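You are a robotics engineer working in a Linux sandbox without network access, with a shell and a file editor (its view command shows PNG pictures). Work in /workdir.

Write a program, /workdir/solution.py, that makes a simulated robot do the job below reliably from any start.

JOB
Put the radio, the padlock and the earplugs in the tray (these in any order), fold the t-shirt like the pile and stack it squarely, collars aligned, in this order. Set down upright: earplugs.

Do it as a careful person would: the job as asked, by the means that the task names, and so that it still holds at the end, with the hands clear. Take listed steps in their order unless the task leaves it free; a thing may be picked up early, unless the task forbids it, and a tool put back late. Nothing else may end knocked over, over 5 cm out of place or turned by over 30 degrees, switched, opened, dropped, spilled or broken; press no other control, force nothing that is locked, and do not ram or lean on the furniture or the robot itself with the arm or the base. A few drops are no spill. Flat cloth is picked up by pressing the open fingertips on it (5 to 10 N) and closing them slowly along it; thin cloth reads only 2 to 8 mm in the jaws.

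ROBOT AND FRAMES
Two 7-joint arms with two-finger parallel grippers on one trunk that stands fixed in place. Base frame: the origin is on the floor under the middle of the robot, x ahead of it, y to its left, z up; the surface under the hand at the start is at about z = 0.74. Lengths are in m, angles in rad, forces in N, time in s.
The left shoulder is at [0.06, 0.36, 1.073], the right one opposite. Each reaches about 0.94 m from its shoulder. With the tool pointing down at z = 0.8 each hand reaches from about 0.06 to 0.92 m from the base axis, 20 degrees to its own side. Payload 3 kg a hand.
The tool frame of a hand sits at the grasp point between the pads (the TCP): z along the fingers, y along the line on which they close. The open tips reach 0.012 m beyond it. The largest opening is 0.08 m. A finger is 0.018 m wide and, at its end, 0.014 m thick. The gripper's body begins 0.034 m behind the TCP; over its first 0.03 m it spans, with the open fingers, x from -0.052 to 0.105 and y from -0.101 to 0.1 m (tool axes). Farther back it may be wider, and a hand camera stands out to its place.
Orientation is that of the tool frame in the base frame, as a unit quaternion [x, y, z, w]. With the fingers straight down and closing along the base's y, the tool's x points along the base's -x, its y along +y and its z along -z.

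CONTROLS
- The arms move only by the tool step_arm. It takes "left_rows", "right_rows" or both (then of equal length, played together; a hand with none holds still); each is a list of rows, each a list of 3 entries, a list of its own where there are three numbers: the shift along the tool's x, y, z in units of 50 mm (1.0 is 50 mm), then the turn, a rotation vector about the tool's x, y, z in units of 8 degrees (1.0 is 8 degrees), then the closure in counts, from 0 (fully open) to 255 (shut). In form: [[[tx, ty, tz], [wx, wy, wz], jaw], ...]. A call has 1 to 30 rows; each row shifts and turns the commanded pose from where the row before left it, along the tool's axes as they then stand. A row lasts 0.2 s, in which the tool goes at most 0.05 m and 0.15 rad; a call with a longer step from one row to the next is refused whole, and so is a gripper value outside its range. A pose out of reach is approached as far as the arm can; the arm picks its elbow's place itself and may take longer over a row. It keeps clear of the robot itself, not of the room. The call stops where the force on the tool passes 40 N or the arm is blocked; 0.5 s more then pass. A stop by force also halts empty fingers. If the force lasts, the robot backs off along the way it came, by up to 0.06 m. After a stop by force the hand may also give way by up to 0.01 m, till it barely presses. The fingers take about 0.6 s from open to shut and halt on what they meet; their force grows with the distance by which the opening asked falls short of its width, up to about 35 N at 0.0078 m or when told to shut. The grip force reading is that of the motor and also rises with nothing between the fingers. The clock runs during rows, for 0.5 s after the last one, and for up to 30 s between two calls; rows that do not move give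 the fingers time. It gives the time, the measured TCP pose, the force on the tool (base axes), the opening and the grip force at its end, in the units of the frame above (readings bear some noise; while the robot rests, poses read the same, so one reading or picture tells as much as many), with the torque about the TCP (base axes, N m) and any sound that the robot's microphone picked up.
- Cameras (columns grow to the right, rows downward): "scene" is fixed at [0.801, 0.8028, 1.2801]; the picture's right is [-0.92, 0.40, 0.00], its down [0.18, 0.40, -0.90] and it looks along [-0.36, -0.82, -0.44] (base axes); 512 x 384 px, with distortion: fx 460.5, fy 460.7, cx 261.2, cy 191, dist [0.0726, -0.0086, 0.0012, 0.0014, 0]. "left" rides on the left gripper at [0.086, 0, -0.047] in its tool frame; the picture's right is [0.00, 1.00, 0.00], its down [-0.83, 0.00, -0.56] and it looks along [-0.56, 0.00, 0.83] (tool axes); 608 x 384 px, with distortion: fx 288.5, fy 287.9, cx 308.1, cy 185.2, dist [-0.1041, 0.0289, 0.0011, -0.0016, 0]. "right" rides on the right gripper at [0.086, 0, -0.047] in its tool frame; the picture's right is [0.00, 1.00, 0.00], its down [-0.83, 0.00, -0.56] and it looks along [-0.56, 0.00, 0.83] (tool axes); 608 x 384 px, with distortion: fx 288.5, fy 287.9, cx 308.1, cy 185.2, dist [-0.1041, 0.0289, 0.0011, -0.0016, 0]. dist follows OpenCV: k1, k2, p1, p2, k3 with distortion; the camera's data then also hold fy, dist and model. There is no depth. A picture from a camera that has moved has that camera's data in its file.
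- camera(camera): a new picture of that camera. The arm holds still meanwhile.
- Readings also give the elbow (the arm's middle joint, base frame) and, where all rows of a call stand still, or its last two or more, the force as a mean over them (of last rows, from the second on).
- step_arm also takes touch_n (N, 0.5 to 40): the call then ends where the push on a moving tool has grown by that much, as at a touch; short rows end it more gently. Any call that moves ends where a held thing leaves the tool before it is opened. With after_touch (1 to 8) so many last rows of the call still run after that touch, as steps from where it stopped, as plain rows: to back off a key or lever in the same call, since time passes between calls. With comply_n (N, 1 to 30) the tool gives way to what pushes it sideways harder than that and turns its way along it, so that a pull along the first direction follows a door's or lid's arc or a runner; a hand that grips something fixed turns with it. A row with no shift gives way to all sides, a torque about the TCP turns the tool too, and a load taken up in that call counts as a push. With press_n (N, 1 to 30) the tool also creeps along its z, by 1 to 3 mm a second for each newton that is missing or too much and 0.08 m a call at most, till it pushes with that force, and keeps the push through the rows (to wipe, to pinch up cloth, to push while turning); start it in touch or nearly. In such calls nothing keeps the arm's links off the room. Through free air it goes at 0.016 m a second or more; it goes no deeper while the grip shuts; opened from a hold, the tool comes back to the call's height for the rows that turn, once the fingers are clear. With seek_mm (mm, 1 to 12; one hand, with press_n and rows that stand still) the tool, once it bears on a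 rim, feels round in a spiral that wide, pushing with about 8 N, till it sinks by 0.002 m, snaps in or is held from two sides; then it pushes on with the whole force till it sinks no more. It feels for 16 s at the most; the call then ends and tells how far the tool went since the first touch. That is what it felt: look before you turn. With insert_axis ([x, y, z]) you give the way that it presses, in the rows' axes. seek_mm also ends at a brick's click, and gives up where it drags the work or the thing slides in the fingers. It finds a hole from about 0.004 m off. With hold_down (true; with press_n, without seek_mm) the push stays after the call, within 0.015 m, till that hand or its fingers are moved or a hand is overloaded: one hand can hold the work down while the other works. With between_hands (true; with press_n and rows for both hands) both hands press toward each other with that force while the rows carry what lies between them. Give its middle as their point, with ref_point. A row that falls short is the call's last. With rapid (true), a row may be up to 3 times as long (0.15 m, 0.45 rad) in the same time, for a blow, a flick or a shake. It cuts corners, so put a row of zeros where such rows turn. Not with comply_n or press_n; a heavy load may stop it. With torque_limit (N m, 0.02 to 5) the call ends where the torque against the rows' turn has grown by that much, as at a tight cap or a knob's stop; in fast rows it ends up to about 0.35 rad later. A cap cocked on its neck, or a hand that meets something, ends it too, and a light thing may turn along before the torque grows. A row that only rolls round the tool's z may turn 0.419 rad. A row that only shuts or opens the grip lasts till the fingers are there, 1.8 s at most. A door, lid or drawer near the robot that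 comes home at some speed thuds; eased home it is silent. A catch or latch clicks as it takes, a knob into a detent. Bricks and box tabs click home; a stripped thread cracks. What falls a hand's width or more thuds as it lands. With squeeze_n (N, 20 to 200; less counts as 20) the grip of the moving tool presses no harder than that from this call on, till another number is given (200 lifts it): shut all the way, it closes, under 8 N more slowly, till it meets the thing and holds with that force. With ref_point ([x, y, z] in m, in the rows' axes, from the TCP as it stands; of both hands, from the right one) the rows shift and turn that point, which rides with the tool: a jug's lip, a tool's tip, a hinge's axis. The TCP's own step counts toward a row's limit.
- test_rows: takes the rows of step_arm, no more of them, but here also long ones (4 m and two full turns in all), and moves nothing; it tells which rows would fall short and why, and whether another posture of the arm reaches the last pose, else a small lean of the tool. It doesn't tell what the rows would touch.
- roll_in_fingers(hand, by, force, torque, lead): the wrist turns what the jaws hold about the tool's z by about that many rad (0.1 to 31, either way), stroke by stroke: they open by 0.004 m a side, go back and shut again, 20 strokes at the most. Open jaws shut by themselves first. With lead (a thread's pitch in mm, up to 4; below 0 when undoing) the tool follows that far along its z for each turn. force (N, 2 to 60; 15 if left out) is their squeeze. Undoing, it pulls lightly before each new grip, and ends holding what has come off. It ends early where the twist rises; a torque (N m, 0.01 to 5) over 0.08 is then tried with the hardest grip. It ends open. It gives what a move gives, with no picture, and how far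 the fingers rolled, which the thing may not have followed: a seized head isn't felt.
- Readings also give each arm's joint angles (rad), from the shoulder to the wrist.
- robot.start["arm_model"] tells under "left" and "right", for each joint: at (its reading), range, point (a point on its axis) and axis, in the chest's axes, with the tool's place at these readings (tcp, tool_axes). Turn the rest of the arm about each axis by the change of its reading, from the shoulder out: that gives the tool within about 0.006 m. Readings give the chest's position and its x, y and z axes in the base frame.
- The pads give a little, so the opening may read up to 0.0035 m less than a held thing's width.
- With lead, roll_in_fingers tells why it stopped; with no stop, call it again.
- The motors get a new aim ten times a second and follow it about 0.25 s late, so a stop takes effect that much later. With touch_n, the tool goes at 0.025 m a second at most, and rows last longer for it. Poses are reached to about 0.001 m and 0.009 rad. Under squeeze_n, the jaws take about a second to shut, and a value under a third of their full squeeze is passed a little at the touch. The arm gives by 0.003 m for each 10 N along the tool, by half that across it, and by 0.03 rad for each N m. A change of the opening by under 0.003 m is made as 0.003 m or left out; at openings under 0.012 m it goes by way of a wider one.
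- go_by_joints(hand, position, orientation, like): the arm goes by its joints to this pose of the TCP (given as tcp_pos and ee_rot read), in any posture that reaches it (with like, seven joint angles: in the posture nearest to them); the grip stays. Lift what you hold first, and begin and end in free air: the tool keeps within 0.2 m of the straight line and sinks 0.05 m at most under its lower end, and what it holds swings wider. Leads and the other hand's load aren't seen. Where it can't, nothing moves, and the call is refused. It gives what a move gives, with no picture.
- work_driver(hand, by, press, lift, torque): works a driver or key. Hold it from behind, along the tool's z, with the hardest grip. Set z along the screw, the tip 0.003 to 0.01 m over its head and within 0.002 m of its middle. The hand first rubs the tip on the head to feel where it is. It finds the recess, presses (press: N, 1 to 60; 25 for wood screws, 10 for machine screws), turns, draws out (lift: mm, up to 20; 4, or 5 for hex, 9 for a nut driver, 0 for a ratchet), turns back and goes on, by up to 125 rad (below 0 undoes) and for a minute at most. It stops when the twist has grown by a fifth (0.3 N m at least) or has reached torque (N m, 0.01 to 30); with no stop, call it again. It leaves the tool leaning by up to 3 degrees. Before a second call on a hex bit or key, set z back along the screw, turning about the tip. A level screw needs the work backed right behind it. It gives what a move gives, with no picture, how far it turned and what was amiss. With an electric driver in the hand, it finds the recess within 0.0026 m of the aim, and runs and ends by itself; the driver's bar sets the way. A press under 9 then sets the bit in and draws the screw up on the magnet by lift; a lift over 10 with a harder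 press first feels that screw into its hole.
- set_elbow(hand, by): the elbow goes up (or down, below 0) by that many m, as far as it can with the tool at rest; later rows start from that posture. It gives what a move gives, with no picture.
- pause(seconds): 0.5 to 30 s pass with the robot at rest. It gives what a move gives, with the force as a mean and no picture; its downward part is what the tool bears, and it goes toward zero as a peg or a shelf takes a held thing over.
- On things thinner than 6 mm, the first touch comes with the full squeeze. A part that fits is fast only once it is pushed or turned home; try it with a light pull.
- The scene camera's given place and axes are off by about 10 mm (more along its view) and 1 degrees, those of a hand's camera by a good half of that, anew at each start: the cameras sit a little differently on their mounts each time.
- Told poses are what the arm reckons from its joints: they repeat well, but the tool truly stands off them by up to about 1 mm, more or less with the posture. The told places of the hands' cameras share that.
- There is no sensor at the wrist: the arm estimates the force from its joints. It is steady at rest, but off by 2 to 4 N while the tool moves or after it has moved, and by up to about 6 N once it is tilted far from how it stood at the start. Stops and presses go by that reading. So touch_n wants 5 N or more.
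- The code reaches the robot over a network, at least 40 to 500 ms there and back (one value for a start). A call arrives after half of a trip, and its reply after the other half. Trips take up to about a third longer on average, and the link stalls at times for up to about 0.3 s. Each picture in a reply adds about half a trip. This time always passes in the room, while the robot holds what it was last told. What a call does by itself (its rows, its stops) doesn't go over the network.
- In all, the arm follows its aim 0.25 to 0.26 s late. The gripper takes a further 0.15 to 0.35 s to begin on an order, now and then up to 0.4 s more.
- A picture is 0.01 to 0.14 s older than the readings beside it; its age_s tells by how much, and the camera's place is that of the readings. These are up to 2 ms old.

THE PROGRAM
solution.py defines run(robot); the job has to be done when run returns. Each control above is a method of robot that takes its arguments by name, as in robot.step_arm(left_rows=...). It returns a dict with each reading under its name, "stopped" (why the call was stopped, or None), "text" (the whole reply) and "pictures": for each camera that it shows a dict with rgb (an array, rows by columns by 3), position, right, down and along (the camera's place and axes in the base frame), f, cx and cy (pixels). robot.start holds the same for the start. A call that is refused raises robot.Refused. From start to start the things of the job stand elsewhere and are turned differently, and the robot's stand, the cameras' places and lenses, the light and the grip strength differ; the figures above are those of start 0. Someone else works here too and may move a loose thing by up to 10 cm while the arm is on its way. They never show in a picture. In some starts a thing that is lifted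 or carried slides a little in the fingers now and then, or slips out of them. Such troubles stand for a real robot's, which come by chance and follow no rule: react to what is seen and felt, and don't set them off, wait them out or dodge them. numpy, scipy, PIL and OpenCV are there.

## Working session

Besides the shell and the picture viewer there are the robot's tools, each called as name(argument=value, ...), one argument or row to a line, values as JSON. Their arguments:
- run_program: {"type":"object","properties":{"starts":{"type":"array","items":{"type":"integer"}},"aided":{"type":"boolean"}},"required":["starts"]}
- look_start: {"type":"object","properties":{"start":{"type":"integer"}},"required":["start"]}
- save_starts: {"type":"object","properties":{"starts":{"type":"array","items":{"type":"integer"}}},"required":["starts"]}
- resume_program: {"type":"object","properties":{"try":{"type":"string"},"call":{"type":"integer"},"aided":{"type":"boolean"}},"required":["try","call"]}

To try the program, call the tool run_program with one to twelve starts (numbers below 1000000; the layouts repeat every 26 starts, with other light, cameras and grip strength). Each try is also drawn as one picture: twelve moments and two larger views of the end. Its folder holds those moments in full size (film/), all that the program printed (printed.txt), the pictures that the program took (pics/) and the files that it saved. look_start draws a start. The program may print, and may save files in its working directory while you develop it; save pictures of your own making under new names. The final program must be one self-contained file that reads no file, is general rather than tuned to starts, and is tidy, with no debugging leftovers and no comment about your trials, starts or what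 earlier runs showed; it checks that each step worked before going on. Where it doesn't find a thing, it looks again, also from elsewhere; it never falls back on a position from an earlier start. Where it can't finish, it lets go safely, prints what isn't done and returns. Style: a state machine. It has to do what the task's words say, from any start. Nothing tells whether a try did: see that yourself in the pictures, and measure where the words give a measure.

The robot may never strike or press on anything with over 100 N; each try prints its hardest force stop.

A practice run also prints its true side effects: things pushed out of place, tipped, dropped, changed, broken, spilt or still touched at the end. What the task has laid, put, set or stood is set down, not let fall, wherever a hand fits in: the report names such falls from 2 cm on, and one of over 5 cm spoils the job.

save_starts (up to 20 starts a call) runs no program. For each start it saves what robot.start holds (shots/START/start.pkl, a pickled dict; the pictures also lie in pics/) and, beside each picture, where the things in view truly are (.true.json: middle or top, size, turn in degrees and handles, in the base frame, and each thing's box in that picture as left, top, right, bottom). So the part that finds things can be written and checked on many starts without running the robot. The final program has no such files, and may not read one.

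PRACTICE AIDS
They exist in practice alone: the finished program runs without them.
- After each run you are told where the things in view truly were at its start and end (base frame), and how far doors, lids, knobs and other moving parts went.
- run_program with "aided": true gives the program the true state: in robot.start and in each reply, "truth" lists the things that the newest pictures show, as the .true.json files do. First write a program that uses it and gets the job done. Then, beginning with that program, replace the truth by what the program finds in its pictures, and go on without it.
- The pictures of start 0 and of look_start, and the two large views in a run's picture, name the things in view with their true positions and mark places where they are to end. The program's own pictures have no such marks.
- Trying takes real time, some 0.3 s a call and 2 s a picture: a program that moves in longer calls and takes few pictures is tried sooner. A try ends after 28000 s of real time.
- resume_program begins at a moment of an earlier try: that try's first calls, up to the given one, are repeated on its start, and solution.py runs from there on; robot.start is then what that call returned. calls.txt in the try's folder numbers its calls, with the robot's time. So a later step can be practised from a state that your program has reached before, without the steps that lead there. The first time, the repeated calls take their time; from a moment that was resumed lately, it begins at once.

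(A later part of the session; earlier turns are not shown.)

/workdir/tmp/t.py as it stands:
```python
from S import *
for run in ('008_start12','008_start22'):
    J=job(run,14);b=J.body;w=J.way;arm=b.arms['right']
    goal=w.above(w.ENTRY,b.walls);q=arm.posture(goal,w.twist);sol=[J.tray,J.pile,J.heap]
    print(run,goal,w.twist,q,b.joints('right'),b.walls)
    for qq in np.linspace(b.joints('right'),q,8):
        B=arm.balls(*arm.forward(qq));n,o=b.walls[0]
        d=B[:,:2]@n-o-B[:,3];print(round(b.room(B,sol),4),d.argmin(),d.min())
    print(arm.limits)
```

```bash
cd /workdir && cat src/k_shirt.py
```

```text
    # ------------------------------------------------------------ the t-shirt: opening it out

    def lane(self, half):
        """The middle and the half width of the free strip between tray and pile that is nearest to straight ahead."""
        low, high = self.table.across(self.tray.corners).max(), self.table.across(self.pile.corners).min()
        half = min(half, (high - low) / 2)
        return float(np.clip(0.0, low + half, high - half)), half

    def spot(self, deep, across):
        """A place on the table, counted from its edge or, where that is very near, from the hands' nearest work."""
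        return self.table.place(deep + max(0.0, 0.36 - self.table.edge), across)

    def pair(self, across, *stations):
        """Paths for both hands, facing each other, through stations of depth, half distance and height."""
        return {h: [pose(self.spot(deep, across + SIDE[h] * half), height, self.table.yaw - SIDE[h] * QUARTER)
                    for deep, half, height in stations] for h in HANDS}

    def see(self, views, height=0.004):
        return Shirt(views, self.table, self.spot(0.25, self.lane(1.0)[0]), [self.tray, self.pile], height)

    def overview(self):
        """The t-shirt as both hands see it from high up."""
        body, middle = self.body, self.lane(0.3)[0]
        low = [h for h in HANDS if body.pose(h)[2] < TABLE_Z + 0.12]
        if low:
            body.travel({h: [raised(body.pose(h), 0.13)] for h in low})
        goals = {h: pose(self.spot(0.13, middle + SIDE[h] * 0.19), 0.45, self.table.yaw, -0.3) for h in HANDS}
        if self.heap is not None or not body.move({h: [p] for h, p in goals.items()}, speed=0.4, spin=1.6, opening=0.08):
            for hand in sorted(HANDS, key=lambda h: SIDE[h] * body.pose(h)[1]):
                self.go(hand, [goals[hand]])
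        return self.see([body.look(h) for h in HANDS], 0.012 if self.sheet or self.packet else 0.005)

    def read_shirt(self):
        """See how the t-shirt lies and choose the step that fits."""
        shirt = self.shirt = self.overview()
        self.packet = shirt.packet() if self.sheet or self.packet else None
        self.sheet = self.spread_sheet()
        if self.packet:
            return "line_up"
        if self.sheet and shirt.printed()[0] is not None:
            self.sheet = None
            return "take_tip"
        if self.sheet:
            return "fold_side" if self.flap() else "fold_half"
        box = shirt.body(self.table.inward, 0.12)
        return "shake_out" if box and abs(box.half[1] - Shirt.HALF) < 0.022 else "take_tip"

    def take_tip(self):
        """Take the tip farthest to the left and tow it round to the right, so that another tip trails behind."""
        inward, left, yaw = self.table.inward, self.table.left, self.table.yaw
        self.park("left")
        view = self.overlook(self.shirt.centre, 0.3 if self.shirt.area < 0.06 else 0.45, ["right"])
        shirt = self.see([view], 0.006) if view else self.shirt
        tip, into = max(shirt.tips(), key=lambda t: t[0] @ (left - 0.5 * inward))
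        grip = tip + 0.02 * into
        turned = self.cloth.yaw("right", [grip], left_of(into), angle_of(into))
        middle = self.table.place(min(self.table.deep(shirt.centre), max(0.24, 0.62 - self.table.edge)),
                                  max(self.table.across(shirt.centre), -0.03 if self.table.edge < 0.42 else 0.01))
        self.cloth.pinch({"right": (pose(grip, 0.017, turned), 0 * into)}, 0.03)
        self.heap = None
        self.cloth.carry({"right": [pose(grip, 0.06, turned), pose(grip + middle - shirt.centre, 0.06, turned),
                                    pose(middle - 0.2 * inward + 0.03 * left, 0.07, yaw),
                                    pose(middle - 0.18 * inward - 0.14 * left, 0.07, yaw + 0.8),
                                    pose(middle - 0.1 * inward - 0.27 * left, 0.08, yaw + QUARTER)]}, spin=1.0)
        return "take_second"

    def take_second(self):
        """Take the trailing tip with the left hand."""
        body, inward, left, yaw = self.body, self.table.inward, self.table.left, self.table.yaw - QUARTER
        above = pose(body.pose("right")[:2] + 0.12 * inward + 0.27 * left, 0.22, yaw, -0.15)
        body.travel({"left": [above]}, speed=0.4, spin=1.5, opening=0.08)
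        tip, into = max(self.see([body.look("left")], 0.006).tips(), key=lambda t: t[0] @ (inward + 0.7 * left))
        grip = pose(tip + 0.011 * into, 0.017, self.cloth.yaw("left", [tip], left_of(into), yaw))
        self.cloth.pinch({"left": (grip, 0 * into)}, 0.028)
        return "open_out"

    def open_out(self):
        """Let the t-shirt hang between the hands and lay it away from the robot, which leaves its hem near."""
        middle, room = self.lane(0.29)
        self.cloth.carry(self.pair(middle, (0.14, 0.17, 0.25), (0.05, 0.228, 0.43)), speed=0.3, spin=1.0)
        self.cloth.carry(self.pair(middle, (0.05, 0.228, 0.32), (0.12, 0.228, 0.22), (0.35, min(0.228, room - 0.03), 0.05)),
                         speed=0.25)
        self.cloth.release(HANDS)
        return "read_shirt"

    def shake_out(self):
        """Lift the t-shirt by the corners of its hem and lay it toward the robot, which leaves it flat."""
        box, middle = self.shirt.body(self.table.inward, 0.12), self.lane(0.25)[0]
        self.cloth.pinch({h: (pose(box.point(0.036 - box.half[0], SIDE[h] * (box.half[1] - 0.024)), 0.017,
                                   box.angle - SIDE[h] * QUARTER), -box.along) for h in HANDS}, 0.028)
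        hem = float(np.clip(0.385 - self.spot(0, 0) @ self.table.inward, -0.035, 0.02))
        far = max(deep for deep in hem + 0.48 - np.arange(0, 0.2, 0.01)
                  if all(self.lean(h, path[0]) < 0.95 for h, path in self.pair(middle, (deep, 0.155, 0.47)).items()))
        hem = min(hem, far - 0.465)
        self.cloth.carry(self.pair(middle, (0.12, 0.135, 0.15), (0.2, 0.155, 0.5)), speed=0.3)
        self.cloth.carry(self.pair(middle, (far, 0.155, 0.48)), spin=1.0)
        self.cloth.carry(self.pair(middle, (far, 0.155, 0.43), (far - 0.12, 0.155, 0.31), (hem + 0.06, 0.155, 0.05),
                                   (hem + 0.01, 0.155, 0.022)), spin=1.0)
        self.cloth.release(HANDS)
        return "read_shirt"

    def lean(self, hand, p):
        """By how much a hand has to lean outward to reach a pose."""
        return np.linalg.norm(self.body.arms[hand].leaned(p) - p)

    # ------------------------------------------------------------ the t-shirt: folding it

    FOLD = 0.1

    def spread_sheet(self):
        """The box of the body from hem to collar, where the t-shirt lies spread at full length; else None."""
        shirt, box = self.shirt, self.sheet
        if box is None:
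            box = shirt.body(self.table.inward, 0.24)
            if box is None or abs(box.half[1] - Shirt.HALF) > 0.012:
                return None
        neck, hem = shirt.neck(box), box.point(-box.half[0], 0)
        if neck is None:
            return None
        along = unit(neck - hem)
        near = shirt.reach(neck, -along, np.linspace(-0.05, 0.05, 5))
        overhangs = self.table.deep(neck - near.max() * along) < 0.012
        if near.min() < (0.38 if overhangs else 0.44) or shirt.area < 0.075:
            return None
        length = Shirt.LENGTH if overhangs else np.median(near)
        return Solid(neck - length / 2 * along, angle_of(along), (length / 2, Shirt.HALF), 0.0)

    def flap(self):
        """The next part of a side to fold in, sleeves first: the side's hand, where to take it and where to lay it."""
        sheet, shirt = self.sheet, self.shirt
        hem = sheet.point(-sheet.half[0], 0)
        first = max(0.018, 0.018 - self.table.deep(hem))
        for station, span in ((0.34, 0.03), (first, 0.012)):
            for hand in HANDS:
                side = SIDE[hand]
                out = side * left_of(sheet.along)
                along = station
                if span < 0.02:
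                    corner = shirt.corner(out - 1.5 * sheet.along)
                    along = max(station, (corner - hem) @ sheet.along + 0.018)
                reach = np.median(shirt.reach(hem, out, -side * np.linspace(along - span, along + span, 5)))
                if reach > self.FOLD + 0.035:
                    width = reach - 0.025
                    return (hand, hem + along * sheet.along + width * out,
                            hem + (station - 0.004) * sheet.along + (2 * self.FOLD - width) * out)
        return None

    def fold_side(self):
        own, grip, landing = self.flap()
        out = SIDE[own] * left_of(self.sheet.along)
        hand = min(HANDS, key=lambda h: max(self.lean(h, pose(xy, 0.02)) for xy in (grip, landing)) + 0.3 * (h != own))
        if hand != own:
            self.park(own, far=True)
        yaw = self.cloth.yaw(hand, [grip, landing], out)
        self.cloth.pinch({hand: (pose(grip, 0.017, yaw), out)}, 0.028)
        self.cloth.carry({hand: self.cloth.arc(grip, landing, yaw)}, speed=0.12)
        self.cloth.release([hand])
        return "read_shirt"

    def collar_grips(self, shift):
        """For each hand a grip on its corner at the strip's collar end, were the strip shifted by so much."""
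        sheet, grips = self.sheet, {}
        for hand in HANDS:
            out = heading(sheet.angle + SIDE[hand] * 0.6)
            grip = self.shirt.corner(heading(sheet.angle + SIDE[hand] * 0.75)) - 0.028 * out + shift
            grips[hand] = pose(grip, 0.017, angle_of(out) - SIDE[hand] * QUARTER, 0.2), out
        return grips

    def fold_half(self):
        """Fold the collar end of the strip over onto its hem, once it lies where both hands reach that end."""
        sheet, table = self.sheet, self.table
        middle = table.across(sheet.point(0.2, 0))
        shifts = [(share * (self.lane(0.125)[0] - middle)) * table.left - back * table.inward
                  for back in np.arange(0, 0.2, 0.01) for share in (0.0, 1.0)]
        shift = next(s for s in shifts if all(self.lean(h, p + np.r_[0.015 * out, 0, 0, 0, 0]) < (0.2 if s is shifts[0] else 0.05)
                                              for h, (p, out) in self.collar_grips(s).items()))
        if shift.any():
            hand = "left" if middle > 0 else "right"
            self.cloth.slide(hand, [pose(sheet.centre + s, 0, sheet.angle - SIDE[hand] * QUARTER) for s in (0, shift)])
            self.sheet = Solid(sheet.centre + shift, sheet.angle, sheet.half, 0.0)
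            return "read_shirt"
        grips = self.collar_grips(shift)
        self.cloth.pinch(grips, 0.03)
        paths = {}
        for hand, (grip, _) in grips.items():
            ahead = sheet.local(grip[:2])[0]
            landing = sheet.point(-ahead - 0.012, SIDE[hand] * 0.085)
            paths[hand] = self.cloth.arc(grip[:2], landing, grip[3], grip[4], 0.035, 0.75, 9)
        self.cloth.carry(paths, speed=0.17)
        self.cloth.release(HANDS)
        return "read_shirt"

    # ------------------------------------------------------------ the t-shirt: stacking it

    def plan_drag(self, view):
        """The drag with the straightest run-up for which there is room and reach."""
        grid = Grid.around(self.pile.centre, 0.5, 0.004)
        top = view.top(grid, within=self.table.covers(grid))
        clutter = opened(top.seen & ~top.table & ~grown(top.blue, 2), 2)
        clutter &= (self.pile.distance(grid.xy) > 0.03) & (self.packet.distance(grid.xy) > 0.04)
        for swing, end in itertools.product(np.arange(0, 0.8, 0.04), (-1, 1)):
            drag = Drag(self.pile, self.packet, end, end * swing)
            if (self.table.deep(drag.start.centre) > 0.065 and not clutter[drag.start.distance(grid.xy) < 0.01].any()
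                    and np.linalg.norm(drag.start.centre - self.shoulders["left"][:2]) < 0.84):
                return drag
        raise Trouble("no room beside the pile")

    def see_packet(self, near):
        view = self.overlook(near, 0.36, ["left"])
        self.shirt = Shirt([view or self.body.look("left")], self.table, near, [self.tray, self.pile], 0.015)
        self.packet = self.shirt.packet()
        if self.packet is None:
            raise Trouble("the folded t-shirt has lost its shape")

    def line_up(self):
        """Push and twist the packet over the table to where its drag onto the pile begins."""
        if self.drag is None:
            self.park("right")
            view = self.overlook(self.pile.point(0, -0.08), 0.42, ["left"]) or self.body.look("left")
            self.pile = find_pile([view], self.pile) or self.pile
            self.drag = self.plan_drag(view)
        self.see_packet(self.packet.centre)
        packet = self.packet
        self.drag = Drag(self.pile, packet, self.drag.end, self.drag.swing)
        goal, shoulder = self.drag.start, self.shoulders["left"][:2]
        twist = wrap(goal.angle - packet.angle + 1.0) - 1.0
        if abs(twist) < 0.08 and np.linalg.norm(goal.centre - packet.centre) < 0.015:
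            return "stack"
        outward = goal.centre - shoulder
        offset = goal.local(goal.centre - max(0.0, np.linalg.norm(outward) - 0.785) * unit(outward))
        yaw = self.table.yaw - 1.0 - twist / 2
        path = [pose(packet.point(*offset), 0, yaw)]
        if abs(twist) > 0.8:
            pivot = packet.centre + max(0.0, 0.15 - self.table.deep(packet.centre)) * self.table.inward
            path = [pose(packet.centre, 0, yaw), pose(pivot, 0, yaw), pose(pivot, 0, yaw + twist)]
            self.packet = Solid(pivot, goal.angle, packet.half, packet.height)
        else:
            path.append(pose(goal.point(*offset), 0, yaw + twist))
            self.packet = goal
        self.cloth.slide("left", path)
        return "line_up"

    def stack(self):
        """Take the packet's leading corner, lift it high and draw the packet onto the pile."""
        drag, packet = self.drag, self.packet
        out = unit(packet.point(*drag.lead) - packet.centre)
        grip = self.shirt.corner(out) - 0.035 * out
        goal = self.pile.point(*packet.local(grip)) + 0.02 * heading(drag.way)
        length = np.linalg.norm(goal - drag.entry)
        yaw = self.cloth.yaw("left", [grip, goal], out)
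        self.cloth.pinch({"left": (pose(grip, 0.017, yaw), out)}, 0.04, press=8)
        run, lay = heading(drag.way + drag.swing), unit(goal - drag.entry)
        self.cloth.carry({"left": [pose(grip + 0.015 * run, 0.08, yaw), pose(drag.entry + 0.06 * run, 0.15, yaw),
                                   pose(drag.entry + 0.15 * run, 0.18, yaw),
                                   pose(drag.entry + (length - 0.075) * run, 0.18, yaw),
                                   pose(goal - 0.055 * lay, 0.18, yaw - drag.swing),
                                   pose(goal - 0.022 * lay, 0.13, yaw - drag.swing),
                                   pose(goal, 0.072, yaw - drag.swing)]}, speed=0.15)
        self.cloth.release(["left"], 0.04)
        return "check_stack"

    def check_stack(self):
        self.overlook(self.pile.centre, 0.36, ["left"])
        self.stacked = True
        return "finish"
```

```bash
cd /workdir && cat src/j_job.py src/z_run.py dev/dbg.py dev/t.py build.sh
```

```text
# ---------------------------------------------------------------- the state machine

class Job:
    """Each state does one step, checks it and returns the state that comes next."""

    LIMITS = {"survey": 3, "choose_item": 40, "pick_item": 36, "place_item": 30, "aim_item": 10, "check_item": 36,
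              "read_shirt": 70, "take_tip": 10, "take_second": 12, "open_out": 10, "shake_out": 8, "fold_side": 24,
              "line_up": 12}

    def __init__(self, robot):
        self.body = Body(robot)
        self.shoulders = {h: arm.shoulder for h, arm in self.body.arms.items()}
        self.cloth = ClothMoves(self.body)
        self.table = self.tray = self.pile = self.heap = self.way = None
        self.shirt = self.sheet = self.packet = self.drag = None
        self.items, self.stowed, self.given_up = {}, set(), set()
        self.visits, self.troubles = Counter(), Counter()
        self.stacked = False

    def run(self, state="survey"):
        while state != "finish":
            state = self.step(state)
        self.finish()

    def step(self, state):
        self.visits[state] += 1
        if self.visits[state] > self.LIMITS.get(state, 4):
            return "finish"
        try:
            return getattr(self, state)()
        except (Trouble, self.body.robot.Refused) as trouble:
            return self.recover(state, trouble)

    def recover(self, state, trouble):
        print(f"{state}: {trouble}")
        self.let_go()
        if state == "survey":
            return "survey"
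        if state.endswith("_item") and self.way:
            self.troubles[self.way.kind.name] += 1
            if self.troubles[self.way.kind.name] > 6:
                self.given_up.add(self.way.kind.name)
            return "choose_item" if state == "check_item" else "check_item"
        return "read_shirt"

    def let_go(self):
        """Set down whatever the hands hold, open them and lift them clear."""
        for hand in HANDS:
            if self.body.jaws[hand] == 255 and self.body.gap(hand) > 0.001:
                self.body.move({hand: [raised(self.body.pose(hand), 0.013)]}, touch_n=6, lean=False)
                self.body.grip({hand: self.body.gap(hand) + 0.02}, rows=3)
        for hand in HANDS:
            here = self.body.pose(hand)
            if here[2] < TABLE_Z + 0.14:
                self.body.move({hand: [raised(here, 0.15)]}, speed=0.12)

    def finish(self):
        self.let_go()
        missing = [f"the {kind.name} not in the tray" for kind in ITEMS if kind.name not in self.stowed]
        missing += [] if self.stacked else ["the t-shirt not folded and stacked"]
        print("Not done: " + ", ".join(missing) if missing else "Done.")

    # ------------------------------------------------------------ looking

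    def go(self, hand, goals, twist=0.0):
        """Bring the empty hand through free air to the first of these poses it can get to; tell whether it did."""
        body, solids = self.body, [s for s in (self.tray, self.pile, self.heap) if s is not None]
        here = body.pose(hand)
        for goal in goals:
            joints = body.posture(hand, goal, twist, solids)
            if joints is None:
                continue
            if here[2] < TABLE_Z + 0.16:
                body.travel({hand: [raised(here, 0.17)]})
            if np.linalg.norm(goal - here) < 0.15 and np.abs(joints - body.joints(hand)).max() < 0.3:
                body.travel({hand: [goal]})
                return True
            for inward in (0.0, 0.1, 0.1):
                here = body.pose(hand)
                if inward and body.walls:
                    normal = min(body.walls, key=lambda w: here[:2] @ w[0] - w[1])[0]
                    body.travel({hand: [here + np.r_[inward * normal, 0, 0, 0, 0]]})
                if body.swing_room(hand, joints, solids) > 0.008:
                    body.swing(hand, goal, joints)
                    return True
        return False

    def park(self, hand, far=False):
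        """Draw the hand back to its own side, and farther out if need be."""
        here, home = self.body.pose(hand), self.shoulders[hand][:2]
        spots = [home + (ahead, SIDE[hand] * out) for ahead, out in ((0.3, 0.27), (0.36, 0.04), (0.36, -0.04), (0.3, -0.14))]
        spots = spots if far else spots[1:]
        if np.linalg.norm(here[:2] - spots[0]) > 0.1 or here[2] < TABLE_Z + 0.19:
            self.go(hand, [pose(spot, 0.34, np.clip(here[3], -1.5, 1.5)) for spot in spots])

    def overlook(self, xy, height=0.3, hands=None):
        """A picture from above a place, by a hand that can get there; None if neither can."""
        for hand in hands or sorted(HANDS, key=lambda h: np.linalg.norm(self.shoulders[h][:2] - xy)):
            bearing = angle_of(xy - self.shoulders[hand][:2])
            yaws = [self.body.pose(hand)[3]] + [bearing - SIDE[hand] * k * 0.8 for k in range(4)]
            goals = [pose(xy + (0.06 - back * height) * heading(yaw), height, yaw, pitch)
                     for back, pitch in ((0.15, -0.25), (0.5, 0.0)) for yaw in yaws]
            goals = [g for g in goals if self.body.arms[hand].fits(g[:3], g, self.body.walls)]
            if goals:
                self.make_way(hand, xy)
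                if self.go(hand, goals):
                    return self.body.look(hand)
        return None

    def make_way(self, hand, *places):
        """Park the other hand if it is near where this one is going."""
        line = np.concatenate([np.linspace(self.body.pose(hand)[:2], xy, 10) for xy in places])
        if np.linalg.norm(line - self.body.pose(OTHER[hand])[:2], axis=1).min() < 0.4:
            self.park(OTHER[hand], far=(SIDE[OTHER[hand]] * line[:, 1]).max() > 0.2)

    def survey(self):
        """Find the table and its walls, calibrate the hand cameras, and find all things of the job."""
        body, start = self.body, self.body.robot.start
        first = self.visits["survey"] == 1
        views = [body.view(start["pictures"][h], h) for h in HANDS] if first else [body.look(h) for h in HANDS]
        ahead = 0.42 + 0.06 * (self.visits["survey"] - 1)
        vantages = (("left", (ahead, 0.16), 0.58, 0.0, -0.25), ("right", (ahead, -0.25), 0.58, 0.0, -0.25),
                    ("left", (ahead + 0.16, 0.25), 0.4, -1.3, -0.15), ("left", (ahead + 0.08, 0.3), 0.42, 1.2, -0.15),
                    ("left", (ahead, 0.44), 0.42, 0.0, -0.1), ("right", (ahead + 0.12, -0.2), 0.4, 1.3, -0.15),
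                    ("right", (ahead + 0.08, -0.2), 0.42, -0.7, -0.15))
        for number, (hand, xy, height, yaw, pitch) in enumerate(vantages):
            if self.go(hand, [pose(np.add(xy, shift), height, yaw, pitch) for shift in ((0, 0), (-0.06, 0.1))]):
                views.append(body.look(hand))
            if number < 2:
                body.walls = Table(views, self.shoulders.values()).walls
        for view in views:
            view.mount(np.zeros(6))
        body.mounts = calibrate(views, Grid((0.2, -0.8), (1.2, 0.9), 0.003))
        for view in views:
            view.mount(body.mounts[view.hand])
        self.table = Table(views, self.shoulders.values())
        body.walls = self.table.walls
        self.tray, self.pile = find_tray(views), find_pile(views)
        if self.tray is None or self.pile is None:
            raise Trouble("the tray or the pile is not in view")
        self.heap = find_heap(views, self.table, self.pile)
        self.items = {kind.name: kind.find(views, self.table) for kind in ITEMS}
        return "choose_item"

    # ------------------------------------------------------------ things into the tray

    def solids(self, but=None):
        others = [k.whole(self.items[k.name]) for k in ITEMS if k is not but and self.items[k.name] is not None]
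        return [s for s in (self.tray, self.pile, self.heap) if s is not None] + others

    def contents(self, but):
        return [k.whole(self.items[k.name]) for k in ITEMS if k is not but and k.name in self.stowed]

    def search(self, kind):
        """Look for a thing from above where it was last seen, then along the whole table."""
        last = self.items[kind.name]
        middle = self.table.across(self.tray.centre)
        places = [] if last is None else [last.centre]
        for xy in places + [self.table.place(0.22, middle + across) for across in (0.05, 0.35, 0.65)]:
            view = self.overlook(xy, 0.36)
            box = view and kind.find([view], self.table)
            if box is not None:
                return kind.find([view], self.table, box.centre) or box
        return None

    def aim(self, way, state):
        """Choose the transfer's place in the tray."""
        slots = tray_slots(self.body, way, self.tray, self.contents(way.kind), self.table)
        return workable(self.body, way, state, slots, TRAY_FLOOR, self.solids(way.kind))

    def transfers(self, kind):
        """Transfers into the tray, then those to a spot where the other hand can take over."""
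        box, solids = self.items[kind.name], self.solids(kind)
        hands = sorted(HANDS, key=lambda h: np.linalg.norm(self.shoulders[h][:2] - self.tray.centre))
        for hand in hands:
            if np.linalg.norm(self.shoulders[hand][:2] - self.tray.centre) < 0.9:
                yield from (way for way, state in grasps(self.body, hand, kind, box, solids) if self.aim(way, state))
        for way, state in grasps(self.body, hands[1], kind, box, solids):
            if workable(self.body, way, state, handover_spots(way, self.table, solids, self.shoulders), 0.0, solids):
                yield way

    def plan(self, kind):
        """The handiest transfer; after repeated trouble with a thing, a different one."""
        skipped = 3 * max(0, self.troubles[kind.name] - 1)
        return next(itertools.islice(self.transfers(kind), skipped, None), None) or next(self.transfers(kind), None)

    def choose_item(self):
        todo = [kind for kind in ITEMS if kind.name not in self.stowed | self.given_up]
        for kind in todo:
            if self.items[kind.name] is None:
                self.items[kind.name] = self.search(kind)
            self.way = self.items[kind.name] and self.plan(kind)
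            if self.way:
                return "pick_item"
        self.given_up.update(kind.name for kind in todo)
        return "read_shirt"

    def pick_item(self):
        body, way = self.body, self.way
        hand, kind = way.hand, way.kind
        self.make_way(hand, way.grasp[:2], way.goal.centre)
        if not self.go(hand, [way.above(way.ENTRY, body.walls)], way.twist):
            raise Trouble(f"no free way to the {kind.name}")
        body.travel({hand: [way.above(way.HOVER, body.walls)]}, opening=way.opening, lean=False)
        box = self.items[kind.name] = kind.find([body.look(hand)], self.table, way.box.centre)
        if box is None:
            self.items[kind.name] = way.box
            return "check_item"
        box.angle = way.box.angle + (wrap(box.angle - way.box.angle) if kind.tail else 0.0)
        if np.linalg.norm(box.centre - way.box.centre) > 0.012 or abs(box.angle - way.box.angle) > 0.15:
            return "choose_item"
        way.grasp[:4], way.box = way.holding(box)[:4], box
        body.travel({hand: way.descent()}, speed=0.15, lean=False)
        body.move({hand: [way.grasp]}, speed=0.05, touch_n=8, lean=False)
        if body.pose(hand)[2] > way.grasp[2] + 0.006:
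            raise Trouble(f"the fingers met something beside the {kind.name}")
        body.grip({hand: 0.0})
        if not self.holds(way):
            raise Trouble(f"the {kind.name} is not in the grip")
        return "place_item"

    def holds(self, way):
        return abs(self.body.gap(way.hand) - 2 * way.kind.half[1]) < 0.008

    def look_past(self, way):
        """A picture by the hand that holds the thing, with the thing itself left out."""
        view, here = self.body.look(way.hand), self.body.pose(way.hand)
        corners = rectangle(way.goal.centre, way.goal.angle, way.kind.half + 0.006)
        view.hide([at(c, here[2] - way.grasp[2] + h) for c in corners for h in (-0.004, way.kind.height + 0.004)])
        return view

    def place_item(self):
        body, way = self.body, self.way
        hand, kind = way.hand, way.kind
        for goal in way.carry(self.solids(kind)):
            if not (body.move({hand: [goal]}, speed=0.17, lean=False) and self.holds(way)):
                raise Trouble(f"the {kind.name} did not arrive")
        way.grasp, way.box = way.holding(way.goal), way.goal
        if way.floor and not tray_stands(self.look_past(way), self.tray):
            return "aim_item"
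        landing = way.landing()
        body.move({hand: [landing - (0, 0, 0.006, 0, 0, 0)]}, speed=0.05, touch_n=6, lean=False)
        if not self.holds(way):
            raise Trouble(f"the {kind.name} left the grip")
        if body.pose(hand)[2] > landing[2] + 0.008:
            return "aim_item"
        body.grip({hand: 2 * kind.half[1] + 0.012}, rows=3)
        self.items[kind.name] = way.goal
        body.travel({hand: [raised(landing, way.HOVER)]}, speed=0.15, lean=False)
        return "check_item"

    def aim_item(self):
        """With the thing in the hand, look at the tray from higher up and choose the place in it anew."""
        body, way = self.body, self.way
        body.move({way.hand: [raised(way.grasp, 0.22)]}, speed=0.15, lean=False)
        self.tray = find_tray([self.look_past(way)], self.tray) or self.tray
        if not self.aim(way, (body.pose(way.hand), body.joints(way.hand))):
            raise Trouble(f"no place in the tray for the {way.kind.name}")
        return "place_item"

    def check_item(self):
        """See where the thing last handled is now."""
        kind, hand = self.way.kind, self.way.hand
        view = self.body.look(hand)
        box = kind.find([view], self.table, self.body.pose(hand)[:2], floor=TRAY_FLOOR) or self.search(kind)
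        if box is None or self.items[kind.name] is not self.way.goal or self.way.goal.distance(box.centre) > -0.005:
            self.items[kind.name] = box
        if box is None:
            self.given_up.add(kind.name)
        elif self.tray.distance(self.items[kind.name].corners).max() < 0.0:
            self.stowed.add(kind.name)
        return "choose_item"


def run(robot):
    Job(robot).run()


# ======================================================= development only
import pickle, os, traceback
LOG = open("log.txt", "w")
T0 = time.time()
SHOTS = []
np.set_printoptions(precision=3, suppress=True, linewidth=200)
def log(*a):
    print(*a, file=LOG, flush=True)
class Spy:
    def __init__(s, r, n=0):
        s.r = r; s.start = r.start; s.Refused = r.Refused; s.n = n; s.truth = {}; s.state = ""
    def __getattr__(s, name):
        f = getattr(s.r, name)
        def call(**k):
            s.n += 1
            res = f(**k)
            for t in res.get("truth") or []: s.truth[t["name"] + (" low" if t["name"].startswith("folded") and t["centre"][2] < 0.76 else "")] = t
            if name != "camera":
                rows = [v for kk, v in k.items() if kk.endswith("_rows")]
                opts = {kk: v for kk, v in k.items() if not kk.endswith("_rows") and kk not in ("position", "like", "orientation")}
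                log(f"  #{s.n} [{res['clock']:.1f}|{time.time()-T0:.0f}] {name[:4]} n={len(rows[0]) if rows else ''} {opts or ''}", *[
                    f"{h[0]}:{np.round(res[h+'_tcp_pos'],3)} g{res[h+'_finger_gap']*1000:.1f} F{np.round(res[h+'_contact_force'],0)}" for h in HANDS if h + "_rows" in k or not rows],
                    (res["stopped"] or "")[:70])
            return res
        return call
_view = Body.view
def view_(s, picture, hand):
    v = _view(s, picture, hand)
    ok, png = cv2.imencode(".png", v.rgb)
    pic = {k: x for k, x in picture.items() if k != "rgb"}
    SHOTS.append(dict(state=s.robot.state, n=s.robot.n, hand=hand, pic=pic, png=png, gap=s.gap(hand), clear=np.packbits(v.clear), mount=s.mounts[hand], truth=dict(s.robot.truth)))
    with open("shots.pkl", "ab") as f: pickle.dump(SHOTS[-1], f)
    log(f"  #{s.robot.n} look {hand} shot {len(SHOTS)-1}")
    return v
Body.view = view_
def plain(o):
    if isinstance(o, Counter): return o
    if isinstance(o, dict): return {k: plain(v) for k, v in o.items() if k not in ("robot", "pictures")}
    if isinstance(o, (list, tuple)): return type(o)(plain(v) for v in o)
    if type(o).__name__ == "Kind": return {"__kind__": o.name}
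    if type(o).__name__ == "View": return None
    if hasattr(o, "__dict__") and type(o).__name__ in globals(): return {"__class__": type(o).__name__, **plain(o.__dict__)}
    return o
def unplain(o):
    if isinstance(o, Counter): return o
    if isinstance(o, dict):
        if "__kind__" in o: return [k for k in ITEMS if k.name == o["__kind__"]][0]
        d = {k: unplain(v) for k, v in o.items() if k != "__class__"}
        if "__class__" in o:
            x = object.__new__(globals()[o["__class__"]]); x.__dict__.update(d); return x
        return d
    if isinstance(o, (list, tuple)): return type(o)(unplain(v) for v in o)
    return o
_step = Job.step
def step_(s, state):
    spy = s.body.robot
    spy.state = state
    log(f"STATE {state} after #{spy.n} cpu {time.process_time():.1f}")
    import zlib
    with open(f"state_{spy.n}.pkl", "wb") as f: f.write(zlib.compress(pickle.dumps((state, plain(s))), 1))
    if state in STOP_AT: return "finish"
    return _step(s, state)
Job.step = step_
_rec = Job.recover
def rec_(s, state, trouble):
    log("TROUBLE", state, trouble, "line", traceback.extract_tb(trouble.__traceback__)[1].lineno)
    return _rec(s, state, trouble)
Job.recover = rec_
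STOP_AT = ()
RESUME = None
def run(robot):
    if RESUME and "arm_model" not in robot.start or RESUME and robot.start["clock"] > 0:
        import zlib
        path, n, first = RESUME[:3]
        state, data = pickle.loads(zlib.decompress(open(f"/workdir/runs/{path}/state_{n}.pkl", "rb").read()))
        job = unplain(data); job.body.robot = Spy(robot, RESUME[3] if len(RESUME) > 3 else n)
        if len(RESUME) > 3:
            job.body.reply = robot.start; job.body.jaws = {h: 255 if job.body.gap(h) < 0.01 else job.body.counts(job.body.gap(h)) for h in HANDS}
        job.run(first or state)
    else:
        Job(Spy(robot)).run()

def T(s, tag=""):
    t = s.body.robot.truth.get("blue t-shirt")
    if t and s.table:
        K = np.array(t["own_corners"] + [t["neck"]])
        log("   SHIRT", tag, np.c_[K[:, :2], K[:, 2] - TABLE_Z].round(3).tolist(), "open", t["lies_open"], "top", t["top_z"], "c", t["centre"][:2], "PILE", [(x["centre"][:2], x["yaw"]) for k, x in sorted(s.body.robot.truth.items()) if k.startswith("folded")])
_step2 = Job.step
def step2_(s, state):
    nxt = _step2(s, state)
    B = lambda b: b and (b.centre.round(3), (2 * b.half).round(3), round(b.angle, 3))
    if state in ("read_shirt", "line_up", "check_stack"):
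        T(s, "-> " + nxt)
        log("   area", s.shirt and round(s.shirt.area, 4), "sheet", B(s.sheet), "packet", B(s.packet), "drag", s.drag and (s.drag.end, round(s.drag.swing, 2)), "pile", B(s.pile))
    if state == "read_shirt" and nxt == "take_tip" and s.visits["take_tip"] >= MAXTIP: return "finish"
    if nxt == "shake_out" and s.visits["shake_out"] >= MAXSHAKE: return "finish"
    if nxt == "fold_side" and s.visits["fold_side"] >= 6: return "finish"
    if nxt == "line_up" and s.visits["line_up"] >= 5: return "finish"
    if nxt == "read_shirt" and s.visits["read_shirt"] >= 14: return "finish"
    if state == "check_stack": log(s.body.robot.truth.get("blue t-shirt"))
    return nxt
Job.step = step2_
MAXTIP, MAXSHAKE = 1, 2
#!/bin/bash
# build.sh [extra python appended after the dev hooks] ; build.sh final
cd /workdir
if [ "$1" = final ]; then cat src/*.py > solution.py; else cat src/*.py dev/dbg.py > solution.py; for a in "$@"; do if [ -f "$a" ]; then cat "$a"; else echo "$a"; fi >> solution.py; done; fi
python3 -m py_compile solution.py && echo built
```

```bash
cd /workdir && cat src/d_scene.py src/e_items.py
```

```text
# ---------------------------------------------------------------- the table and the solid things on it

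class Table:
    """The table's near edge, its bare top and the walls that bound it."""

    def __init__(self, views, shoulders):
        self.grid = grid = Grid((-0.1, -1.1), (1.5, 1.3), 0.005)
        green, seen = np.zeros((2,) + grid.shape, bool)
        for view in views:
            top = view.top(grid)
            steep = np.linalg.norm(grid.xy - view.position[:2], axis=-1) < 2.6 * (view.position[2] - TABLE_Z)
            green |= opened(top.table, 2) & steep
            seen |= top.seen & steep
        parts = blobs(closed(green, 3), 4000)
        if not parts:
            raise Trouble("no table in view")
        outline = grid.outline(parts[0])
        border = outline[grid.read(shrunk(seen, 4), outline) > 0.5]
        angle = max(np.radians(np.arange(0, 90, 0.25)),
                    key=lambda a: sum(self.side(outline, border, a + k * QUARTER)[2] for k in range(4)))
        sides = [self.side(outline, border, angle + k * QUARTER) for k in range(4)]
        self.inward, self.edge, _ = max(sides, key=lambda s: s[1])
        self.left = left_of(self.inward)
        self.walls = [(normal, offset) for normal, offset, length in sides
                      if length * grid.step > 0.1 and min(s[:2] @ normal for s in shoulders) > offset + 0.1]
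        self.top = grid.fill(cv2.convexHull(outline.astype(np.float32))[:, 0])

    @staticmethod
    def side(outline, border, angle):
        """The inward normal of the table's side at an angle, its offset, and on how many points it rests."""
        normal = heading(angle)
        depths = border @ normal
        depths = depths[depths < (outline @ normal).min() + 0.03]
        if len(depths) == 0:
            return normal, (outline @ normal).min(), 0
        middle = np.median(depths)
        return normal, middle - 0.002, np.exp(-0.5 * ((depths - middle) / 0.004) ** 2).sum()

    @property
    def yaw(self):
        return angle_of(self.inward)

    def place(self, deep, across):
        """The point so deep in from the near edge and so far to the left."""
        return (self.edge + deep) * self.inward + across * self.left

    def deep(self, xy):
        return np.asarray(xy)[..., :2] @ self.inward - self.edge

    def across(self, xy):
        return np.asarray(xy)[..., :2] @ self.left

    def covers(self, grid):
        return self.grid.read(shrunk(self.top, 1), grid.xy) > 0.5


class Solid:
    """A box on the table: its middle, the angle of its long axis, its half sizes and its height."""

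    def __init__(self, centre, angle, half, height):
        self.centre, self.angle, self.half, self.height = np.array(centre, float), angle, np.array(half), height

    @property
    def along(self):
        return heading(self.angle)

    @property
    def corners(self):
        return rectangle(self.centre, self.angle, self.half)

    def local(self, xy):
        return (np.asarray(xy) - self.centre) @ np.array([self.along, left_of(self.along)]).T

    def point(self, ahead, left):
        return self.centre + ahead * self.along + left * left_of(self.along)

    def distance(self, xy):
        """Signed distance from the outline, positive outside."""
        beyond = np.abs(self.local(xy)) - self.half
        return np.linalg.norm(np.maximum(beyond, 0), axis=-1) + np.minimum(beyond.max(-1), 0)

    def fitted(self, grid, evidence, free=False):
        """This box shifted and turned, and resized if free, to cover the most positive evidence."""
        near = (np.abs(self.distance(grid.xy)) < 0.025) & (evidence != 0)
        points, weights = grid.xy[near], evidence[near]

        def box(x):
            grow = 0.01 * x[3:] if free else 0
            return Solid(self.centre + 0.01 * x[:2], self.angle + 0.01 * x[2] / self.half.max(),
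                         self.half + grow, self.height)

        def loss(x):
            trial = box(x)
            return -weights @ np.prod(1 + np.tanh((trial.half - np.abs(trial.local(points))) / 0.003), -1)

        size = 5 if free else 3
        simplex = np.r_[np.zeros((1, size)), 0.4 * np.eye(size)]
        return box(minimize(loss, simplex[0], method="Nelder-Mead",
                            options={"initial_simplex": simplex, "xatol": 0.02, "fatol": 1e9}).x)


def footprint(views, grid, heights, colour, background=None, within=True):
    """Evidence for where a thing of one colour stands: 1 inside, -1 outside, 0 where nothing shows."""
    inside, outside = np.zeros((2,) + grid.shape)
    for view in views:
        tops = [view.top(grid, h, within) for h in heights]
        masks = [colour(t) for t in tops]
        inside += np.all(masks, 0)
        outside += np.any([(t.seen if background is None else background(t)) & ~m for t, m in zip(tops, masks)], 0)
    return np.sign(inside - 1.5 * outside)


def box_around(grid, mask, height):
    centre, sides, degrees = cv2.minAreaRect(grid.xy[mask].astype(np.float32))
    angle = math.radians(degrees) + (QUARTER if sides[1] > sides[0] else 0)
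    return Solid(centre, angle, np.sort(sides)[::-1] / 2, height)


class Kind:
    """What is known of a thing beforehand: its body's half sizes, its height, its colour and what juts from it."""

    def __init__(self, name, half, height, colour, tail=0.0, grasp=0.016):
        self.name, self.half, self.height, self.colour = name, np.array(half), height, colour
        self.tail, self.grasp = tail, grasp

    def find(self, views, table, near=None, radius=0.16, floor=0.0):
        """The thing's body as a box that points toward its tail, or None."""
        grid = (Grid((0.1, -1.0), (1.25, 1.1), 0.003) if near is None else Grid.around(near, radius, 0.0015))
        heights = (floor + 0.2 * self.height, floor + 0.85 * self.height)
        evidence = footprint(views, grid, heights, self.colour, within=table.covers(grid))
        area = 4 * self.half.prod()
        boxes = []
        for part in blobs(opened(evidence > 0, 0.008 / grid.step), 0.4 * area / grid.step ** 2):
            box = box_around(grid, part, self.height)
            boxes.append((np.abs(np.log(box.half / self.half)).sum() + 1 - grid.area(part) / (4 * box.half.prod()), box))
        if not boxes or min(b[0] for b in boxes) > 0.8:
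            return None
        box = min(boxes, key=lambda b: b[0])[1]
        if not self.tail:
            return Solid(box.centre, 0.0, self.half, self.height)
        tops = [v.top(grid, floor + 0.5 * self.height, table.covers(grid)) for v in views]
        metal = sum(t.grey & ~grown(self.colour(t), 0.004 / grid.step) for t in tops)
        options = []
        for quarter in range(0, 4, 1 if self.half[0] < 1.5 * self.half[1] else 2):
            body = Solid(box.centre, box.angle + quarter * QUARTER, self.half, self.height)
            zone = Solid(body.point(self.half[0] + 0.021, 0), body.angle, (0.013, self.half[1]), 0)
            options.append((metal[grid.fill(zone.corners)].sum(), body))
        return max(options, key=lambda o: o[0])[1].fitted(grid, evidence)

    def whole(self, body):
        """The box round the body and its tail."""
        return Solid(body.point(self.tail / 2, 0), body.angle, self.half + (self.tail / 2, 0), self.height)


ITEMS = (Kind("radio", (0.049, 0.025), 0.03, radio_mask, tail=0.04),
         Kind("padlock", (0.024, 0.019), 0.02, padlock_mask, tail=0.033),
         Kind("earplugs", (0.022, 0.022), 0.045, earplugs_mask, grasp=0.028))
TRAY_HEIGHT, TRAY_FLOOR, TRAY_WALL = 0.04, 0.004, 0.004


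def tray_footprint(views, grid):
    return footprint(views, grid, (0.01, TRAY_HEIGHT - 0.002), tray_mask,
                     lambda t: opened(closed(t.table, 1), 0.02 / grid.step))


def tray_stands(view, tray):
    """Whether a picture agrees with where the tray is thought to be."""
    grid = Grid.around(tray.centre, 0.26, 0.002)
    evidence, distance = tray_footprint([view], grid), tray.distance(grid.xy)
    return grid.area(opened((evidence * np.sign(distance) > 0) & (np.abs(distance) > 0.008), 1)) < 2e-4


def find_tray(views, known=None):
    """The tray's outer box; where it is known already, its size is kept."""
    grid = Grid((0.1, -1.0), (1.25, 1.1), 0.003) if known is None else Grid.around(known.centre, 0.26, 0.002)
    evidence = tray_footprint(views, grid)
    parts = blobs(opened(evidence > 0, 0.004 / grid.step), 0.008 / grid.step ** 2)
    if not parts:
        return None
    box = box_around(grid, parts[0], TRAY_HEIGHT)
    if known is None:
        return box.fitted(grid, evidence, free=True)
    turned = known.angle + wrap(box.angle - known.angle, QUARTER)
    trials = [guess.fitted(grid, evidence) for guess in (known, Solid(box.centre, turned, known.half, TRAY_HEIGHT))]
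    return max(trials, key=lambda t: evidence[t.distance(grid.xy) < 0].sum())


def box_gap(first, second):
    """How far apart two boxes are; below zero where they overlap."""
    return min(a.distance(np.linspace(b.corners, np.roll(b.corners, 1, 0), 9)).min()
               for a, b in ((first, second), (second, first)))


def lettering(top, cloth):
    """The middles of the yellow emblem and of the white words on a piece of cloth, each None where absent."""
    inner = shrunk(cloth, 0.005 / top.grid.step)
    if not (inner & top.blue).any():
        return None, None
    emblem = inner & top.seen & (top.blueness < -0.1) & (top.redness > 0.2)
    words = inner & top.seen & (top.light > np.median(top.light[inner & top.blue]) + 0.45) & (top.blueness > 0.12)
    words &= ~grown(emblem, 0.006 / top.grid.step)
    return tuple(top.grid.xy[m].mean(0) if top.grid.area(m) > 1.5e-4 else None for m in (emblem, words))


def cloth_mask(top):
    return filled(closed(top.blue, 0.003 / top.grid.step))


PILE_HEIGHT = 0.042


def find_pile(views, known=None):
    """The pile of folded shirts as a box that points toward their collars."""
    grid = Grid((0.1, -1.0), (1.25, 1.1), 0.003) if known is None else Grid.around(known.centre, 0.28, 0.002)
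    evidence = footprint(views, grid, (0.7 * PILE_HEIGHT, PILE_HEIGHT), cloth_mask, lambda t: t.table)
    parts = blobs(opened(evidence > 0, 0.03 / grid.step), 0.03 / grid.step ** 2)
    boxes = [box_around(grid, part, PILE_HEIGHT) for part in parts]
    squareness = [grid.area(part) / (4 * box.half.prod()) for part, box in zip(parts, boxes)]
    if not parts or max(squareness) < 0.88:
        return None
    merits = squareness if known is None else [-np.linalg.norm(box.centre - known.centre) for box in boxes]
    box = boxes[int(np.argmax(merits))].fitted(grid, evidence, free=True)
    close = Grid.around(box.centre, 0.2, 0.002)
    face = close.fill(box.corners)
    marks = [lettering(top, face) for top in (v.top(close, PILE_HEIGHT) for v in views) if top.seen[face].mean() > 0.8]
    ways = [emblem - words for emblem, words in marks if emblem is not None and words is not None]
    if not ways:
        return None
    quarters = round(wrap(angle_of(np.mean(ways, 0)) - box.angle) / QUARTER)
    return Solid(box.centre, wrap(box.angle + quarters * QUARTER), np.roll(box.half, quarters), PILE_HEIGHT)


def find_heap(views, table, pile):
    """A box round the crumpled shirt."""
    grid = Grid((0.1, -1.0), (1.25, 1.1), 0.004)
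    evidence = footprint(views, grid, (0.015,), cloth_mask, lambda t: t.table, table.covers(grid))
    parts = blobs(opened((evidence > 0) & (pile.distance(grid.xy) > 0.02), 2), 0.012 / grid.step ** 2)
    return box_around(grid, parts[0], 0.09) if parts else None


# ---------------------------------------------------------------- planning how a thing goes into the tray

class Transfer:
    """One thing's way from where it lies to where it is set down."""

    ENTRY, HOVER = 0.18, 0.12

    def __init__(self, kind, box, hand, grasp):
        self.kind, self.box, self.hand, self.grasp = kind, box, hand, grasp
        self.twist, self.goal, self.floor = 0.0, None, 0.0

    @property
    def opening(self):
        return min(0.08, 2 * self.kind.half[1] + 0.022)

    def holding(self, box):
        """The hand's pose that holds the thing level in this grasp when the thing is at that box."""
        return pose(box.point(*self.box.local(self.grasp[:2])), self.grasp[2] - TABLE_Z,
                    self.grasp[3] + box.angle - self.box.angle, self.grasp[4])

    def fingers(self, p, opening):
        """The room that the fingers take near their tips."""
        return Solid(p[:2], p[3], (0.011 + 0.03 * abs(p[4]), opening / 2 + 0.02), 0.0)

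    def above(self, height, walls):
        """A pose above the grasp, the farther off a near wall the higher it is."""
        off = sum(normal * np.clip(0.2 + offset - self.grasp[:2] @ normal, 0, height - 0.08) for normal, offset in walls)
        return raised(np.r_[self.grasp[:2] + off, self.grasp[2:]], height)

    def descent(self):
        return [raised(self.grasp, self.kind.height + 0.04), raised(self.grasp, self.kind.height + 0.022)]

    def carry(self, solids):
        """The lift and the way to above the goal, no higher than what is in between demands."""
        end = self.holding(self.goal)
        line = np.linspace(self.grasp[:2], end[:2], 40)
        over = [s.height for s in solids if s.distance(line).min() < 0.03 + self.kind.half[0] + self.kind.tail]
        height = self.grasp[2] - TABLE_Z + max(over + [0.01]) + 0.011
        return [raised(self.grasp, height), raised(end, height)]

    def landing(self):
        return self.holding(self.goal) + (0, 0, self.floor, 0, 0, 0)


def grasps(body, hand, kind, box, solids):
    """Ways for a hand to take a thing, most convenient first, each with the arm's state when it holds."""
    arm, options = body.arms[hand], []
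    bearing = angle_of(box.centre - arm.shoulder[:2])
    long = kind.half[0] > 0.04
    for yaw in arm.yaws(box.centre, box.angle, math.pi if kind.tail else math.pi / 4):
        facing = Solid(box.centre, box.angle if kind.tail else yaw, box.half, box.height)
        for pitch, roll, shift in itertools.product((0.0, -0.2, 0.13, -0.4), (0.0, -0.17, 0.17) if long else (0.0,),
                                                    (0.0, -0.022) if long else (0.0,)):
            way = Transfer(kind, facing, hand, pose(box.point(shift, 0), kind.grasp + 0.025 * abs(roll), yaw, pitch, roll))
            if arm.fits(way.grasp[:3], way.grasp, ()):
                crowding = min([box_gap(way.fingers(way.grasp, way.opening), s) for s in solids] + [0.01])
                cost = 0.15 * abs(yaw - bearing) + 4 * abs(pitch) + 12 * abs(roll) + 40 * abs(shift) - 100 * crowding
                options.append((cost, way))
    hard = [s for s in solids if s.height < 0.06]
    away = sum(normal @ left_of(heading(bearing)) for normal, offset in body.walls
               if arm.shoulder[:2] @ normal - offset < 0.4)
    for _, way in sorted(options, key=lambda o: o[0])[:40]:
        entry, path = way.above(way.ENTRY, body.walls), [way.above(way.HOVER, body.walls), *way.descent(), way.grasp]
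        for way.twist in (0.6 * np.sign(away), np.sign(away)) if abs(away) > 0.3 else (0.0,):
            joints = body.posture(hand, entry, way.twist, solids)
            room, state = (-1, None) if joints is None else body.foresee(hand, path, (entry, joints), False, hard)
            if room > 0.008:
                yield way, state


def tray_slots(body, way, tray, contents, table):
    """Places in the tray with room for the thing and the fingers; the handiest corner is kept for last."""
    kind, arm, slots = way.kind, body.arms[way.hand], []
    inner = Solid(tray.centre, tray.angle, tray.half - TRAY_WALL - 0.003, 0)
    places = np.array([tray.point(*o) for o in itertools.product(np.arange(-0.07, 0.071, 0.005), repeat=2)])
    handiest = max(rectangle(tray.centre, tray.angle, inner.half - 0.035), key=lambda c: c @ (table.left - table.inward))
    for quarter in range(-3, 4):
        angle = way.box.angle + wrap(tray.angle - way.box.angle, QUARTER) + quarter * QUARTER
        box = Solid((0, 0), angle, kind.half, kind.height)
        hold = way.holding(box)
        if not np.isclose(arm.yaws(tray.centre, hold[3]), hold[3]).any():
            continue
        shapes = kind.whole(box), way.fingers(hold, 2 * kind.half[1] + 0.012)
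        rim = np.concatenate([np.linspace(s.corners, np.roll(s.corners, 1, 0), 5).reshape(-1, 2) for s in shapes])
        points = places[:, None] + rim
        room = np.min([-inner.distance(points)] + [s.distance(points) for s in contents], (0, 2))
        middles = places + shapes[0].centre
        packing = np.linalg.norm(middles - handiest, axis=1) + np.abs(tray.local(middles)).max(1)
        kept = np.linalg.norm(points[:, :len(rim) // 2] - handiest, axis=-1).min(1)
        packing -= 5 * np.maximum(0.04 - kept, 0) if kind.tail else 0
        score = 25 * np.minimum(room, 0.011 if kind.tail else 0.016) + packing - 0.006 * abs(quarter)
        allowed = (room > 0.003) & arm.fits(np.c_[places, np.zeros(len(places))] + hold[:3], hold, body.walls)
        for _ in range(3):
            if allowed.any():
                best = np.argmax(np.where(allowed, score, -1))
                slots.append((score[best], Solid(places[best], angle, kind.half, kind.height)))
                allowed &= (places - places[best]) @ table.left > 0.008
    return [box for _, box in sorted(slots, key=lambda s: -s[0])]


def handover_spots(way, table, solids, shoulders):
    """Free places on the table, those that both hands reach best first."""
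    places = np.array([table.place(deep, table.across(way.box.centre) + across)
                       for deep in np.arange(0.07, 0.3, 0.02) for across in np.arange(-0.6, 0.6, 0.02)])
    places = places[np.min([s.distance(places) for s in solids], 0) > 0.075]
    reach = np.linalg.norm(places - shoulders[OTHER[way.hand]][:2], axis=1)
    cost = 3 * np.maximum(reach - 0.68, 0) + np.linalg.norm(places - way.box.centre, axis=1)
    return [Solid(places[i], way.box.angle, way.kind.half, way.kind.height) for i in np.argsort(cost)[:12] if reach[i] < 0.75]


def workable(body, way, state, goals, floor, solids):
    """Give the transfer the first of these goals that the arm can serve; tell whether there was one."""
    way.floor = floor
    for way.goal in goals[:12]:
        path = way.carry(solids) + [way.landing(), raised(way.landing(), way.HOVER)]
        if body.foresee(way.hand, path, state, False, [s for s in solids if s.height < 0.06])[0] > 0.008:
            return True
    return False
```

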